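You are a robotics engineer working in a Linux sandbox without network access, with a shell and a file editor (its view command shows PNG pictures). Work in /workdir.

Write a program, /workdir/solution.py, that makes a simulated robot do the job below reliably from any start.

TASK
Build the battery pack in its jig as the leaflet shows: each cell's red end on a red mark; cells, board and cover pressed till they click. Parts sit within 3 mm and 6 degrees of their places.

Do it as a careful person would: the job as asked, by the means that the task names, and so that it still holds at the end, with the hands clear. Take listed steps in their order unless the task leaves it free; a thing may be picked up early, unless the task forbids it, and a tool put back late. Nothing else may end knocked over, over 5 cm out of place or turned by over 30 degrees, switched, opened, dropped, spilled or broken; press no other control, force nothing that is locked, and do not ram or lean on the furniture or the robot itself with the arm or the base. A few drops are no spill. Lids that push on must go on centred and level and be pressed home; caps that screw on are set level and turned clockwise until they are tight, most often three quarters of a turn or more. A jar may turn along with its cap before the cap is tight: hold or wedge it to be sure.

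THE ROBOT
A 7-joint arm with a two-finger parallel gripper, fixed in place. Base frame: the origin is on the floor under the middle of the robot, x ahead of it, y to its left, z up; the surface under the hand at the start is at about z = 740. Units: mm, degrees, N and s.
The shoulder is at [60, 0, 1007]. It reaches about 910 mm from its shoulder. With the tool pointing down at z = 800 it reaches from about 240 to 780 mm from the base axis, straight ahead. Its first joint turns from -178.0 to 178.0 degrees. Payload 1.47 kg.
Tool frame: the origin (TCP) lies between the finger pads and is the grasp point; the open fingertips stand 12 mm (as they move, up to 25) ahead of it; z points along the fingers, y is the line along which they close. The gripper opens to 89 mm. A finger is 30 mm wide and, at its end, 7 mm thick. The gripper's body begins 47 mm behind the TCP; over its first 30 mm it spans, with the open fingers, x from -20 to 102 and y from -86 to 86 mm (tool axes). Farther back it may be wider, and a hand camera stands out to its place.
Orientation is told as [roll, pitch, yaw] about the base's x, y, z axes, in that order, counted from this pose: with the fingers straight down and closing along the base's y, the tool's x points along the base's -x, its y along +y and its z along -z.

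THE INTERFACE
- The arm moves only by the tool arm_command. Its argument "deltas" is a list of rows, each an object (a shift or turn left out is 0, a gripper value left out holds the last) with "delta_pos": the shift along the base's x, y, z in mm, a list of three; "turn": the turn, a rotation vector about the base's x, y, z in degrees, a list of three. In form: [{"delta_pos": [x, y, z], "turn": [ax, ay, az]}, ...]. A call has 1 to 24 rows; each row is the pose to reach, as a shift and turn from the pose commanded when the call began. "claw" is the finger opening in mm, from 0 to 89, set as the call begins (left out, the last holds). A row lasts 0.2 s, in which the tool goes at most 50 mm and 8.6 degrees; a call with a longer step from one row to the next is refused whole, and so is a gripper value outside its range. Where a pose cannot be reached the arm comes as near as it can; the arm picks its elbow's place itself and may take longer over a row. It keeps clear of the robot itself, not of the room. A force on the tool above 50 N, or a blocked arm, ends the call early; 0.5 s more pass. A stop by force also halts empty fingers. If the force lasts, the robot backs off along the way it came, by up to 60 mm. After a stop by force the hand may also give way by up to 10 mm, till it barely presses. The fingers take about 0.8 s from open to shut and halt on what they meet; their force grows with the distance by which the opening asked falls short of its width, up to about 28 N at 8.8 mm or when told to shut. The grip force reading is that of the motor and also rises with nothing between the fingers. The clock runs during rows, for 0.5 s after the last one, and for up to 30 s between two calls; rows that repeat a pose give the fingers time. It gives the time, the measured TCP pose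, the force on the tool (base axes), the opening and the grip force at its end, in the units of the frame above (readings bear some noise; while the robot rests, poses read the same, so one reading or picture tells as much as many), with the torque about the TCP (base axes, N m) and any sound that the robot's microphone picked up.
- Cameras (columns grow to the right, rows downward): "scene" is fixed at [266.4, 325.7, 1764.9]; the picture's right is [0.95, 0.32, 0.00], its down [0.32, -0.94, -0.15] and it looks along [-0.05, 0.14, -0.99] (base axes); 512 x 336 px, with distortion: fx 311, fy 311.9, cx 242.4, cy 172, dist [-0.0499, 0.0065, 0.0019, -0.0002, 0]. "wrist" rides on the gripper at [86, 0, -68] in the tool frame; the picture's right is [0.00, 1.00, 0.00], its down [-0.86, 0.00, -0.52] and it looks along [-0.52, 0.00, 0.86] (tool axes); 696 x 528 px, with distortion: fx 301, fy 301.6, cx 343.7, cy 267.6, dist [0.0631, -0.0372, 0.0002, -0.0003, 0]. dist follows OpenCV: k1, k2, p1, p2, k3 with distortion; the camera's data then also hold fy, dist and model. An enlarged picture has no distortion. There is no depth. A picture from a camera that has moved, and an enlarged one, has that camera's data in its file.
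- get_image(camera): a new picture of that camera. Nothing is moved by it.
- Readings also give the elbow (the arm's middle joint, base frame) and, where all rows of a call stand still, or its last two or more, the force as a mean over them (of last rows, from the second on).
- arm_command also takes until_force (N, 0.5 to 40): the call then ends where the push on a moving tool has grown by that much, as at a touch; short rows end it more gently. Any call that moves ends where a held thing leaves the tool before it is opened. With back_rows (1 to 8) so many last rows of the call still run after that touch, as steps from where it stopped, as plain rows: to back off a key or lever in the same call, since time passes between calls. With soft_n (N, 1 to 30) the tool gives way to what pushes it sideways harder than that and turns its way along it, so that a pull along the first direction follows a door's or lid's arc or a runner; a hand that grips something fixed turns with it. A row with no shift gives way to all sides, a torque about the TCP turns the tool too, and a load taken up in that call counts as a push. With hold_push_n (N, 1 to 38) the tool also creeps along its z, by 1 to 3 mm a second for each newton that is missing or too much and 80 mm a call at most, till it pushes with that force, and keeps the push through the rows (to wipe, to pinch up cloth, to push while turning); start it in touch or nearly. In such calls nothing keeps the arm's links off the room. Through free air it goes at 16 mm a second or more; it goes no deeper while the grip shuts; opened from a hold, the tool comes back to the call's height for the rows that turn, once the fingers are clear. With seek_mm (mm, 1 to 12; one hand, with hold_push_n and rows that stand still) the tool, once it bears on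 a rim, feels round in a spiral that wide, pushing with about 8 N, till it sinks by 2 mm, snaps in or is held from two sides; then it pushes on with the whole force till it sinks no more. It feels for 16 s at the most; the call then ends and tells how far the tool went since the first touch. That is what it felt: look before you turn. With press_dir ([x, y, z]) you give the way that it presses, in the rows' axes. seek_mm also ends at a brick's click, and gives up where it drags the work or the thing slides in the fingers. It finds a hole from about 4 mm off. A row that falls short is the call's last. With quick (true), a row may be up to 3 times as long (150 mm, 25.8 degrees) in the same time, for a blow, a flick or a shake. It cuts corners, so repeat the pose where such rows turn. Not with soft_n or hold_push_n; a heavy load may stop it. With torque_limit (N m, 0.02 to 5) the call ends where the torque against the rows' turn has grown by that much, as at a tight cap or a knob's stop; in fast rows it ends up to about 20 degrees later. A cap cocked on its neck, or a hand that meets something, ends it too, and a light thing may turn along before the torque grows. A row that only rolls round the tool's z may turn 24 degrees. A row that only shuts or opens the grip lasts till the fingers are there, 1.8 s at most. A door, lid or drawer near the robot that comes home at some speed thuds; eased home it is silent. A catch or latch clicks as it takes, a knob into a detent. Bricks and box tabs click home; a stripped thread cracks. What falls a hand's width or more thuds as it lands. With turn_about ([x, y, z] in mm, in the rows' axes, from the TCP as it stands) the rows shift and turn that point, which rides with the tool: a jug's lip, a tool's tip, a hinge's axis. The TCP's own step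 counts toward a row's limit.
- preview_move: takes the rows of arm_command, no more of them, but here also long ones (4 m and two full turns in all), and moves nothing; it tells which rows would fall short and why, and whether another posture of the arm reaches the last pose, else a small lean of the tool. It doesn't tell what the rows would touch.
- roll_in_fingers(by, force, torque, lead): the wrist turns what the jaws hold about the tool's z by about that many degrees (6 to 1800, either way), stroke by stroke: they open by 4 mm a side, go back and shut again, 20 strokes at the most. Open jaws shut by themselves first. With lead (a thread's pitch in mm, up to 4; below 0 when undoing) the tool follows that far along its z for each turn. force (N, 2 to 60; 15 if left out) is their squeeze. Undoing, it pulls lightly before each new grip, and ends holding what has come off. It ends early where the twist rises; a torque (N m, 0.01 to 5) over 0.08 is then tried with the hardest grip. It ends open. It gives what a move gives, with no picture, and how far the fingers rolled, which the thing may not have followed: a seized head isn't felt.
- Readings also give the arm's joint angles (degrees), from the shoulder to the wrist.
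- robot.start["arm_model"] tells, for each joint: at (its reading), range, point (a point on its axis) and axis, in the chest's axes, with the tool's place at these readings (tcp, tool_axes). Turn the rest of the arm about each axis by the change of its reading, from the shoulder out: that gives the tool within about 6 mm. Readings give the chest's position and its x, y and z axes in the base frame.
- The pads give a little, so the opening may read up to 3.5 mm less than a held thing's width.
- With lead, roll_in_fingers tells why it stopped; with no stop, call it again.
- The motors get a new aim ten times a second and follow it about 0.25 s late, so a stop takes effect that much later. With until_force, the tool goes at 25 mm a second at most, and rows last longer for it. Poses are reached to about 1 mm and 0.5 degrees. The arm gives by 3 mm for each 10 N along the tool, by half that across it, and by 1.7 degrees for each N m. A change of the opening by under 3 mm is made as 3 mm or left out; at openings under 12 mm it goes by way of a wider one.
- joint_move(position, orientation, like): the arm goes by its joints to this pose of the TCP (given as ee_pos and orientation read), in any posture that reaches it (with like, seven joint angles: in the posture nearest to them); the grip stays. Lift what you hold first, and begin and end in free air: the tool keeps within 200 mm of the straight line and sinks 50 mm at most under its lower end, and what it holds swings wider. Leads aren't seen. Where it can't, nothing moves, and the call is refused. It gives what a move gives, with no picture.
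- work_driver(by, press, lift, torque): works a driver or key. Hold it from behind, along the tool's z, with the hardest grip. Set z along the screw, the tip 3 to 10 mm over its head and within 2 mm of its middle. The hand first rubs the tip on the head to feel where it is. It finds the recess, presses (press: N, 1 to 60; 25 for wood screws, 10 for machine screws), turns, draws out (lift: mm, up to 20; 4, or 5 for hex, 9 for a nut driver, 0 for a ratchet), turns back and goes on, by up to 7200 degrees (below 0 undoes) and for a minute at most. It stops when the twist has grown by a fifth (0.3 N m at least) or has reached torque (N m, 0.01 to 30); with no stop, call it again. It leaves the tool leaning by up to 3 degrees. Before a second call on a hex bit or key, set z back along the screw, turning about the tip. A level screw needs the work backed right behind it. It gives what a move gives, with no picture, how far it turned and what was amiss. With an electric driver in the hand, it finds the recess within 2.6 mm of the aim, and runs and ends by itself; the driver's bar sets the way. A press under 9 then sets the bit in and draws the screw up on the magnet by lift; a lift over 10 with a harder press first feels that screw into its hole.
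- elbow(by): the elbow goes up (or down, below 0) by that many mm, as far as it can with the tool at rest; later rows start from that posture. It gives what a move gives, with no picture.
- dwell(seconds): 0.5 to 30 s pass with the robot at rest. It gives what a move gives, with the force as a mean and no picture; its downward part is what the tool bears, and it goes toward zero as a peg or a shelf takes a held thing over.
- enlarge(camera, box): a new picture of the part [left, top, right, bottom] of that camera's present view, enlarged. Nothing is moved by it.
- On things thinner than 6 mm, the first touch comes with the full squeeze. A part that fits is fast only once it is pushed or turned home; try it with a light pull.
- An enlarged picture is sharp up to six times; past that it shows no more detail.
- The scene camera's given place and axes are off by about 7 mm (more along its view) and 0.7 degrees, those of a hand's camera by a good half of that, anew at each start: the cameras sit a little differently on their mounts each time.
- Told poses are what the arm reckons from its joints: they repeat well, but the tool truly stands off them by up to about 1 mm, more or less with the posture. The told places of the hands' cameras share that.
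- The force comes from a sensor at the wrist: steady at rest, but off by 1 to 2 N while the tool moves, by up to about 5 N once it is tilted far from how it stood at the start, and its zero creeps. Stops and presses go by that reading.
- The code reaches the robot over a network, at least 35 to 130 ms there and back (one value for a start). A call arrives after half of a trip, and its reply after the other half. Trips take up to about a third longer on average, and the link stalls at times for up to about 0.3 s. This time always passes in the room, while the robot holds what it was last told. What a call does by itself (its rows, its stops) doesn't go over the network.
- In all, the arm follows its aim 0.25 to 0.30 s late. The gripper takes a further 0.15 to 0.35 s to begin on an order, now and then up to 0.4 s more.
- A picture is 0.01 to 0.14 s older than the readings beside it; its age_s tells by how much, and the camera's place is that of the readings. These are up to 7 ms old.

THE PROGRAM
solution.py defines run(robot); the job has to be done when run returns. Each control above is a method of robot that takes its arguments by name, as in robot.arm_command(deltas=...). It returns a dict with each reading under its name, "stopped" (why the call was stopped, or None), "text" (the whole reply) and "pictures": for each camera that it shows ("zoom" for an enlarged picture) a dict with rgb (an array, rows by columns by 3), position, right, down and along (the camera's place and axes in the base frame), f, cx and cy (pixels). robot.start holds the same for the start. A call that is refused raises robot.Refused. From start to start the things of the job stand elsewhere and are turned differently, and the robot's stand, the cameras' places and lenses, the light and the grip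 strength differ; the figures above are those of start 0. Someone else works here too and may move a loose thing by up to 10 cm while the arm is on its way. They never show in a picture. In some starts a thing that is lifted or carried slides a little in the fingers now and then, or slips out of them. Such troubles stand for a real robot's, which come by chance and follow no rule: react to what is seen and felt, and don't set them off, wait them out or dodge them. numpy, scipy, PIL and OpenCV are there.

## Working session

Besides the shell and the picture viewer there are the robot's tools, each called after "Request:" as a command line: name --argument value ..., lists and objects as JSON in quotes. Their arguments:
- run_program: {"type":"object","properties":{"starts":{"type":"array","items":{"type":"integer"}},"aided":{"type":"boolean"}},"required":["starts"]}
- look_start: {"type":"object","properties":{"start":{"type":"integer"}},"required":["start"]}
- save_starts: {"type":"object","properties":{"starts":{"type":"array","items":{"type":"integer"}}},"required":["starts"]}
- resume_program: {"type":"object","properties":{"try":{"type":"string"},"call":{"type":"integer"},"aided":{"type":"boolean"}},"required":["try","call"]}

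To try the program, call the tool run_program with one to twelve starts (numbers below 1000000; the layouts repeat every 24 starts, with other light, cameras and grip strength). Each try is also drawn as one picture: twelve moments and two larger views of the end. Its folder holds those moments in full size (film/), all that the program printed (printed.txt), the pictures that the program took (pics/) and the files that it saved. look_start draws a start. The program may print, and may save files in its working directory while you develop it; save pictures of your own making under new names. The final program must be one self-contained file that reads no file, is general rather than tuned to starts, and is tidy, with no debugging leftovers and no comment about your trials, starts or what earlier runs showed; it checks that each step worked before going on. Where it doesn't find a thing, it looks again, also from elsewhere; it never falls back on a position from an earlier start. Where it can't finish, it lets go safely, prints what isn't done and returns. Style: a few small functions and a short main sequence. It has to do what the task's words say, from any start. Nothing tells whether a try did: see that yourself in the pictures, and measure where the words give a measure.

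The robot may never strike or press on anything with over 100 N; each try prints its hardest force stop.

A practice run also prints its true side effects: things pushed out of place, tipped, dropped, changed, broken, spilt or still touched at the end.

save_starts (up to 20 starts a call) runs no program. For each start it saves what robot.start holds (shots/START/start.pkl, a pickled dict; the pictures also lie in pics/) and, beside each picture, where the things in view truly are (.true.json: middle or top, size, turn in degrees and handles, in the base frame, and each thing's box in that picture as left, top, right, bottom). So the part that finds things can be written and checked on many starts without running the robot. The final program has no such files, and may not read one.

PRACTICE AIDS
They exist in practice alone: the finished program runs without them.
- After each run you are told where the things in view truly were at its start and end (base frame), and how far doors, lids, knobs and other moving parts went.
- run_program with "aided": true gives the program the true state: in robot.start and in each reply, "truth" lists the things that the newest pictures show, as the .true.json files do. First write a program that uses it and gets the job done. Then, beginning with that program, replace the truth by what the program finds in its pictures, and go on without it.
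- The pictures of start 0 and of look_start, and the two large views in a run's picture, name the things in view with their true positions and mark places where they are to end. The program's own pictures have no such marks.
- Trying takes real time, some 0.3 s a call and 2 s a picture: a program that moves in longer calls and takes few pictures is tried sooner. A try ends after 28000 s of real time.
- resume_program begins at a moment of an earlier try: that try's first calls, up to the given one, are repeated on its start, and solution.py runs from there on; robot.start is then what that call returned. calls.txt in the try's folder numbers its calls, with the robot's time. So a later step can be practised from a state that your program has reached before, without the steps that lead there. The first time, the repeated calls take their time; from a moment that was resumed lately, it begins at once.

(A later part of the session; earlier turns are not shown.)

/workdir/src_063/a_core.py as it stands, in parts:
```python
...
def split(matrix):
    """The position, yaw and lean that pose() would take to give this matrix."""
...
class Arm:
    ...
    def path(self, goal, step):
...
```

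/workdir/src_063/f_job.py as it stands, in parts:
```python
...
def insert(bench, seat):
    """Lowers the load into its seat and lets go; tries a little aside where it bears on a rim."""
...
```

View /workdir/runs/063_start67/film.png

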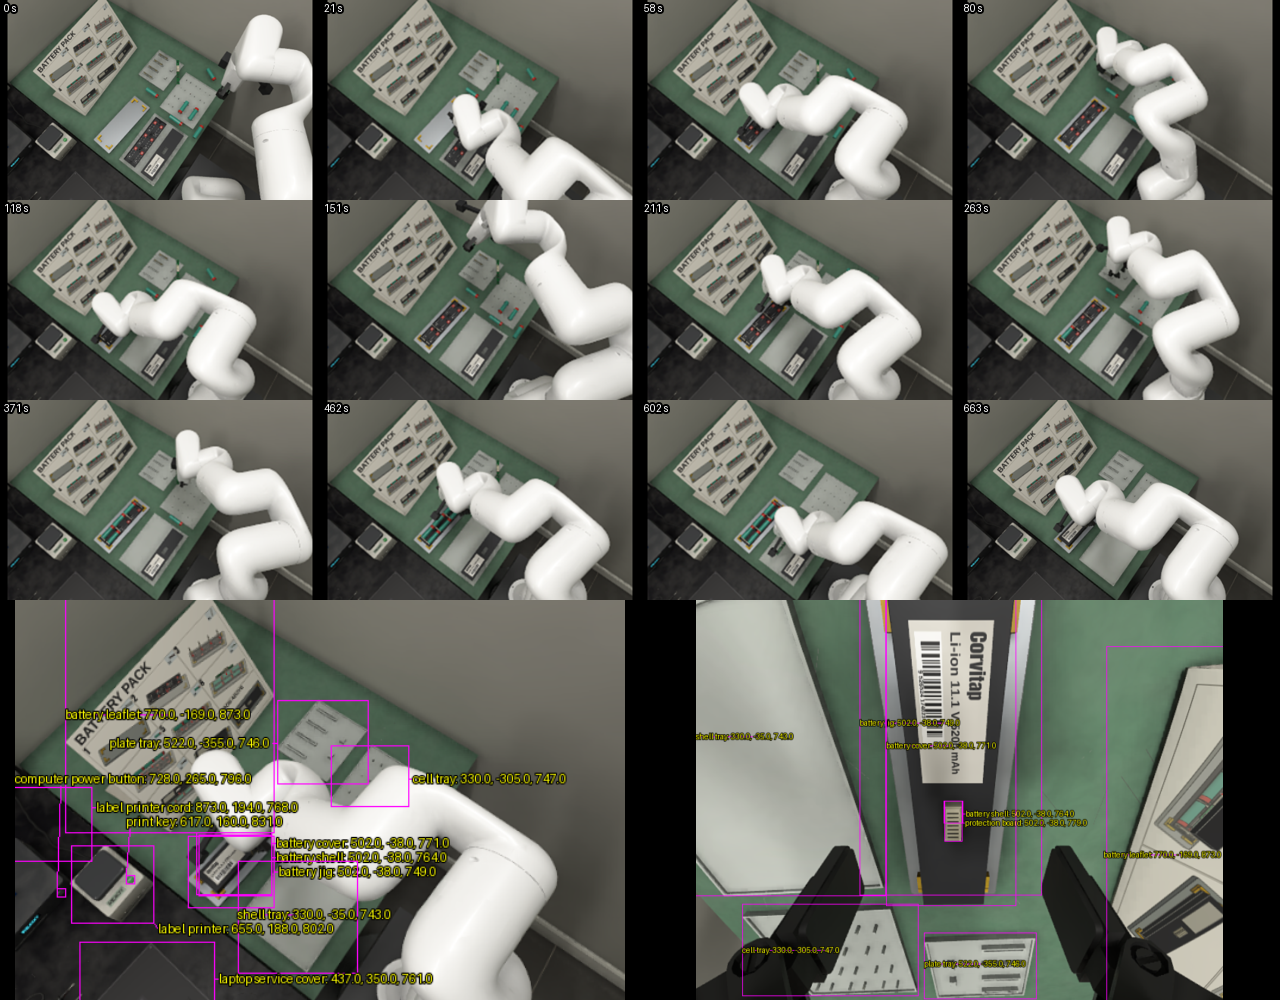

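```bash
cd /workdir && ls runs/063_start67 runs/063_start67/film; ls runs/063_start67/pics | wc -l; ls runs/063_start67/pics | tail -40; tail -130 runs/063_start67/calls.txt | cut -c1-200
```

```text
runs/063_start67:
calls.txt
film
film.png
pics
printed.txt
solution.py

runs/063_start67/film:
00_0s.png
01_21s.png
02_58s.png
03_80s.png
04_118s.png
05_151s.png
06_211s.png
07_263s.png
08_371s.png
09_462s.png
10_602s.png
11_663s.png
206
487_zoom.json
487_zoom.png
494_zoom.json
494_zoom.png
500_zoom.json
500_zoom.png
506_zoom.json
506_zoom.png
512_zoom.json
512_zoom.png
519_zoom.json
519_zoom.png
538_zoom.json
538_zoom.png
542_zoom.json
542_zoom.png
546_zoom.json
546_zoom.png
550_zoom.json
550_zoom.png
555_zoom.json
555_zoom.png
561_zoom.json
561_zoom.png
563_zoom.json
563_zoom.png
571_zoom.json
571_zoom.png
583_zoom.json
583_zoom.png
587_zoom.json
587_zoom.png
591_zoom.json
591_zoom.png
593_zoom.json
593_zoom.png
601_zoom.json
601_zoom.png
617_zoom.json
617_zoom.png
439 505.7 s arm_command
440 506.9 s arm_command
441 507.0 s preview_move
442 508.2 s arm_command
443 508.2 s enlarge
444 509.1 s arm_command
445 512.8 s arm_command
446 514.0 s arm_command
447 514.0 s preview_move
448 515.3 s arm_command
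449 515.3 s enlarge
450 516.2 s arm_command
451 519.7 s arm_command
452 520.8 s arm_command
453 520.8 s preview_move
454 522.0 s arm_command
455 522.0 s enlarge
456 522.9 s arm_command
457 526.2 s arm_command
458 527.2 s arm_command
459 527.2 s preview_move
460 528.5 s arm_command
461 528.5 s enlarge
462 529.4 s arm_command
463 533.1 s arm_command
464 534.4 s arm_command
465 534.4 s preview_move
466 535.6 s arm_command
467 535.6 s enlarge
468 536.6 s arm_command
469 540.1 s arm_command
470 541.3 s arm_command
471 541.4 s preview_move
472 542.6 s arm_command
473 542.6 s enlarge
474 543.6 s arm_command
475 547.1 s arm_command
476 548.1 s arm_command
477 550.5 s arm_command
478 553.5 s joint_move
479 553.5 s preview_move
480 557.1 s arm_command
481 558.4 s arm_command
482 561.5 s arm_command
483 562.7 s arm_command
484 563.7 s arm_command
485 564.7 s arm_command
486 566.9 s arm_command
487 569.4 s joint_move
488 569.5 s preview_move
489 569.5 s preview_move
490 570.9 s arm_command
491 571.0 s enlarge
492 571.0 s preview_move
493 571.1 s preview_move
494 572.7 s arm_command
495 572.8 s enlarge
496 574.9 s preview_move
497 575.0 s preview_move
498 577.6 s arm_command
499 577.6 s enlarge
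500 577.8 s preview_move
501 577.9 s preview_move
502 581.3 s arm_command
503 581.4 s enlarge
504 581.5 s preview_move
505 581.5 s preview_move
506 586.5 s arm_command
507 588.0 s arm_command
508 588.0 s enlarge
509 588.1 s preview_move
510 590.4 s arm_command
511 593.0 s joint_move
512 593.1 s preview_move
513 596.7 s arm_command
514 596.8 s enlarge
515 598.2 s arm_command
516 598.2 s enlarge
517 600.1 s arm_command
518 602.5 s arm_command
519 603.9 s arm_command
520 605.5 s arm_command
521 605.6 s preview_move
522 607.4 s arm_command
523 607.4 s enlarge
524 608.3 s arm_command
525 612.2 s arm_command
526 613.5 s arm_command
527 614.5 s arm_command
528 615.9 s arm_command
529 618.6 s arm_command
530 620.4 s arm_command
531 621.6 s arm_command
532 621.7 s preview_move
533 621.7 s preview_move
534 623.0 s arm_command
535 623.0 s enlarge
536 623.1 s preview_move
537 623.2 s preview_move
538 626.6 s arm_command
539 626.6 s enlarge
540 626.8 s preview_move
541 626.9 s preview_move
542 630.5 s arm_command
543 630.6 s enlarge
544 632.0 s arm_command
545 632.0 s enlarge
546 633.7 s arm_command
547 636.1 s arm_command
548 637.3 s arm_command
549 639.0 s arm_command
550 639.0 s preview_move
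551 641.2 s arm_command
552 641.3 s enlarge
553 642.4 s arm_command
554 646.2 s arm_command
555 647.4 s arm_command
556 648.4 s arm_command
557 650.0 s arm_command
558 652.6 s arm_command
559 654.4 s arm_command
560 656.2 s arm_command
561 658.1 s arm_command
562 659.9 s arm_command
563 661.1 s arm_command
564 661.9 s arm_command
565 662.0 s preview_move
566 662.0 s preview_move
567 663.2 s arm_command
568 663.2 s enlarge
```

```bash
cd /workdir && ls runs/063_start67/pics/*.png | tail -34 | xargs -n1 basename | tr '\n' ' '; python - <<'E'
import glob,cv2,numpy as np
fs=sorted(glob.glob('/workdir/runs/063_start67/pics/*.png'))[-32:-8]
ims=[]
for f in fs:
    im=cv2.resize(cv2.imread(f),(400,300)); cv2.putText(im,f.split('/')[-1][:3],(5,20),0,0.7,(0,255,255),2); ims.append(im)
cv2.imwrite('/tmp/m67.png',np.vstack([np.hstack(ims[i:i+4]) for i in range(0,24,4)]))
E
```

```text
400_zoom.png 405_zoom.png 407_zoom.png 423_zoom.png 425_zoom.png 432_zoom.png 445_zoom.png 449_zoom.png 453_zoom.png 455_zoom.png 462_zoom.png 469_zoom.png 475_zoom.png 481_zoom.png 487_zoom.png 494_zoom.png 500_zoom.png 506_zoom.png 512_zoom.png 519_zoom.png 538_zoom.png 542_zoom.png 546_zoom.png 550_zoom.png 555_zoom.png 561_zoom.png 563_zoom.png 571_zoom.png 583_zoom.png 587_zoom.png 591_zoom.png 593_zoom.png 601_zoom.png 617_zoom.png 
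```

View /tmp/m67.png

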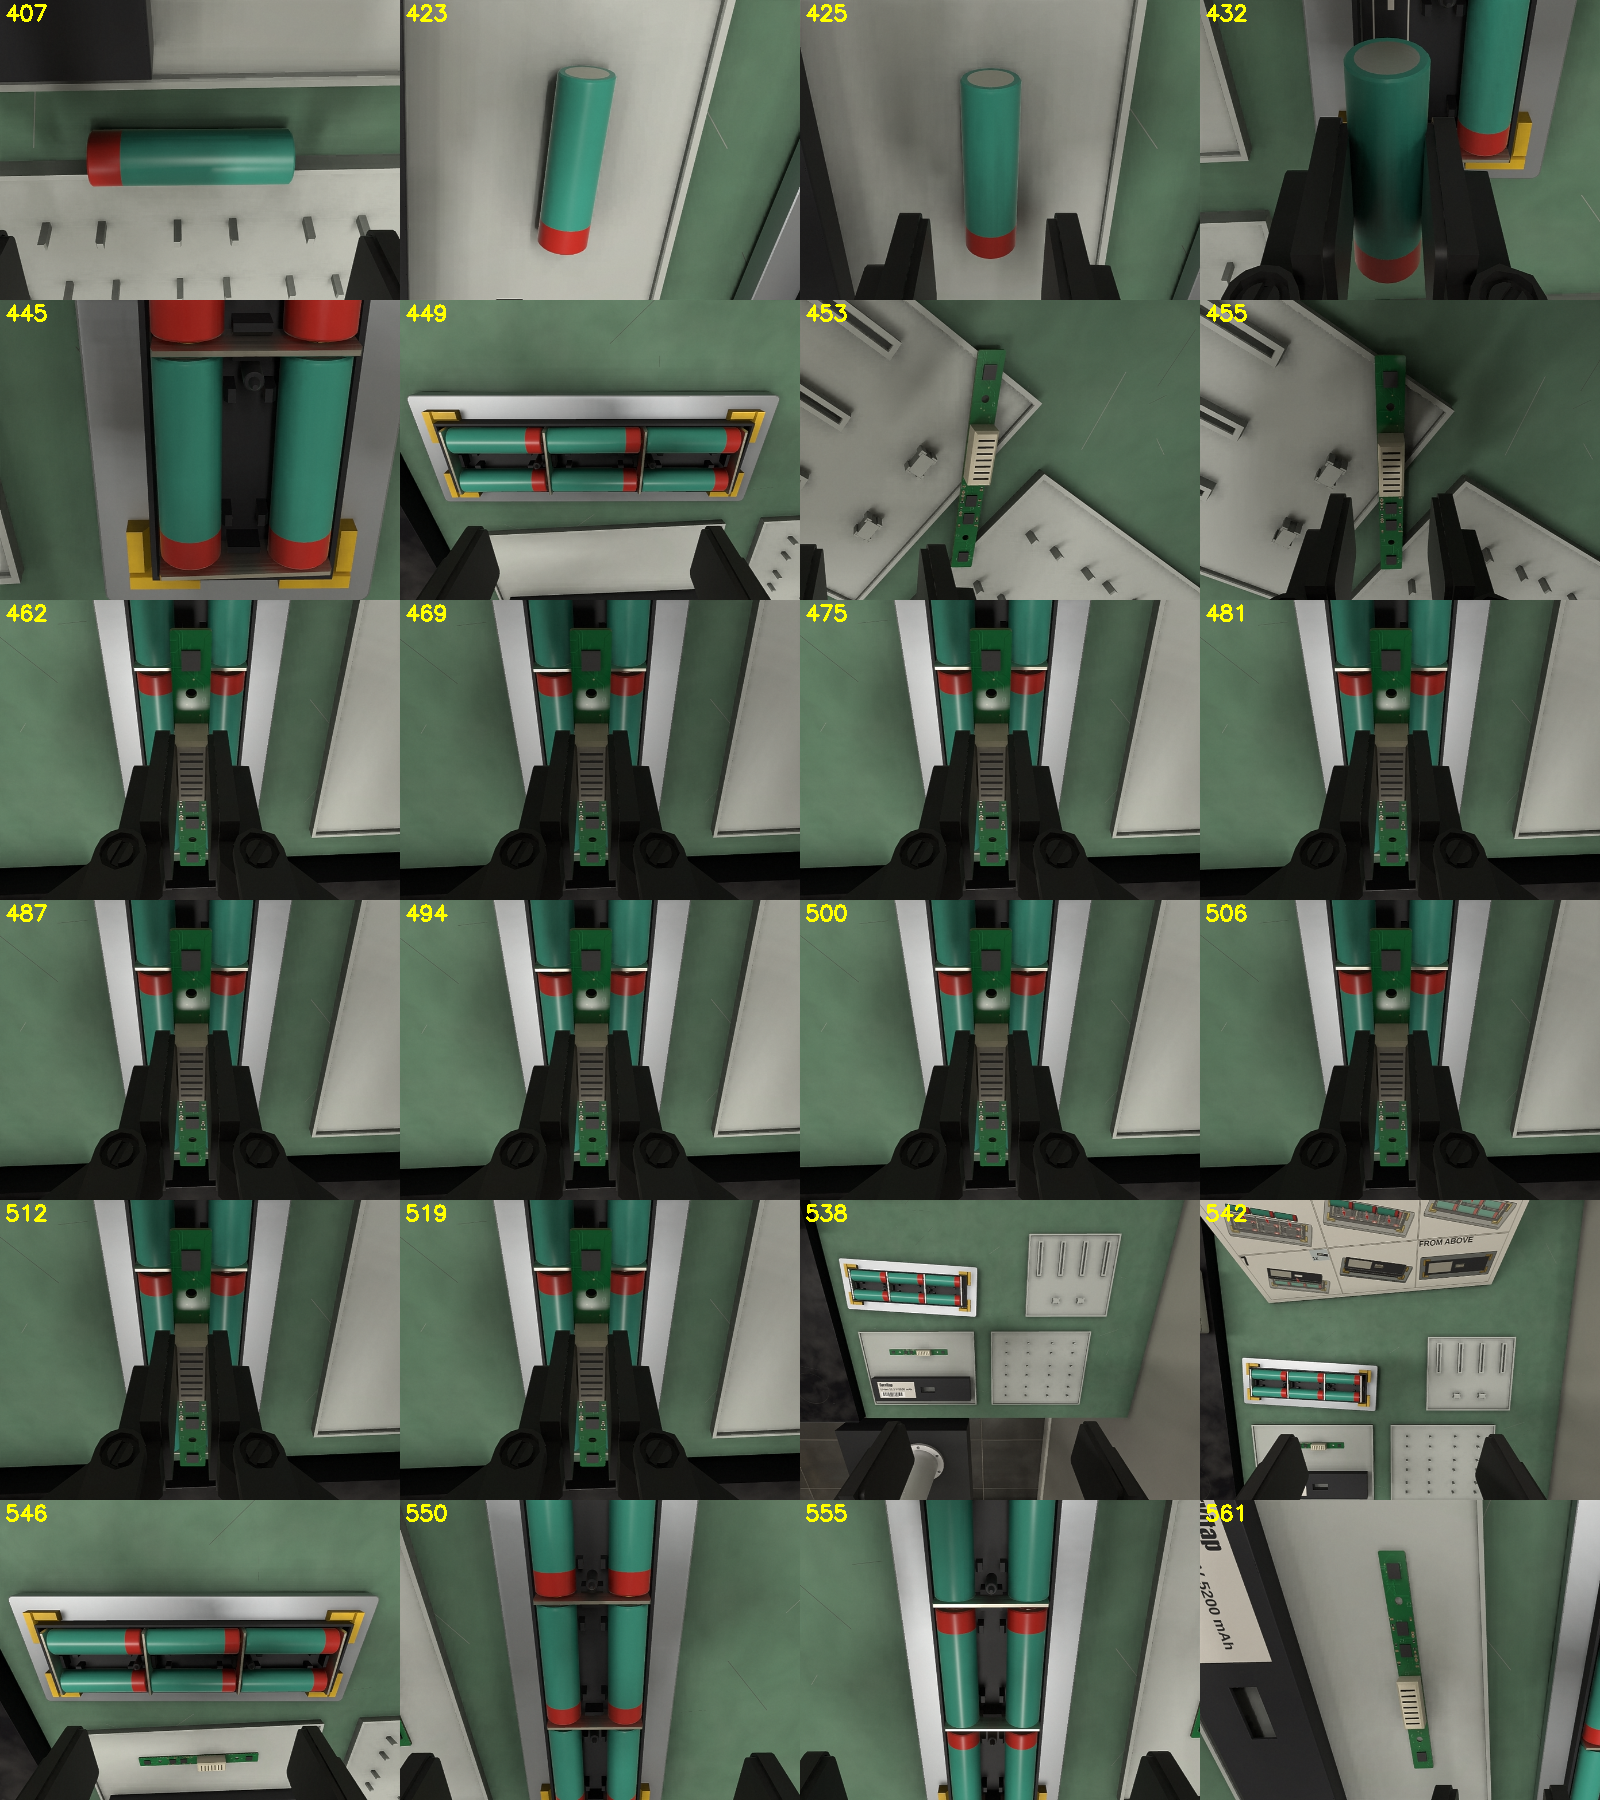

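```bash
cd /workdir && cat > dev/pol.py <<'E'
import glob,cv2,numpy as np,json,sys
sys.path.insert(0,'/workdir')
run=sys.argv[1]
rows=[]
for d in sorted(glob.glob(f'/workdir/runs/{run}_start*')):
    good=[]
    for f in sorted(glob.glob(d+'/pics/*_zoom.png'),key=lambda f:int(f.split('/')[-1].split('_')[0])):
        im=cv2.imread(f); im=cv2.resize(im,(400,300)); hsv=cv2.cvtColor(im,cv2.COLOR_BGR2HSV)
        gold=((hsv[...,0]>14)&(hsv[...,0]<32)&(hsv[...,1]>150)&(hsv[...,2]>90))
        ys,xs=np.nonzero(gold)
        if len(xs)>300 and np.ptp(xs)>300 and np.ptp(ys)<130:
            red=((hsv[...,0]<8)|(hsv[...,0]>172))&(hsv[...,1]>130)&(hsv[...,2]>60)
            good.append((im[max(ys.min()-12,0):max(ys.min()-12,0)+125],red[ys.min():ys.max()].sum()))
    withred=[g for g in good if g[1]>300]
    pick=[withred[0][0],withred[4][0],withred[-2][0],withred[-1][0]]
    r=np.hstack([cv2.resize(p,(400,125)) for p in pick]); cv2.putText(r,d.split('start')[-1],(2,18),0,0.7,(0,255,255),2); rows.append(r)
cv2.imwrite(f'/tmp/pol{run}.png',np.vstack(rows))
E
python dev/pol.py 063
```

```text
(no output)
```

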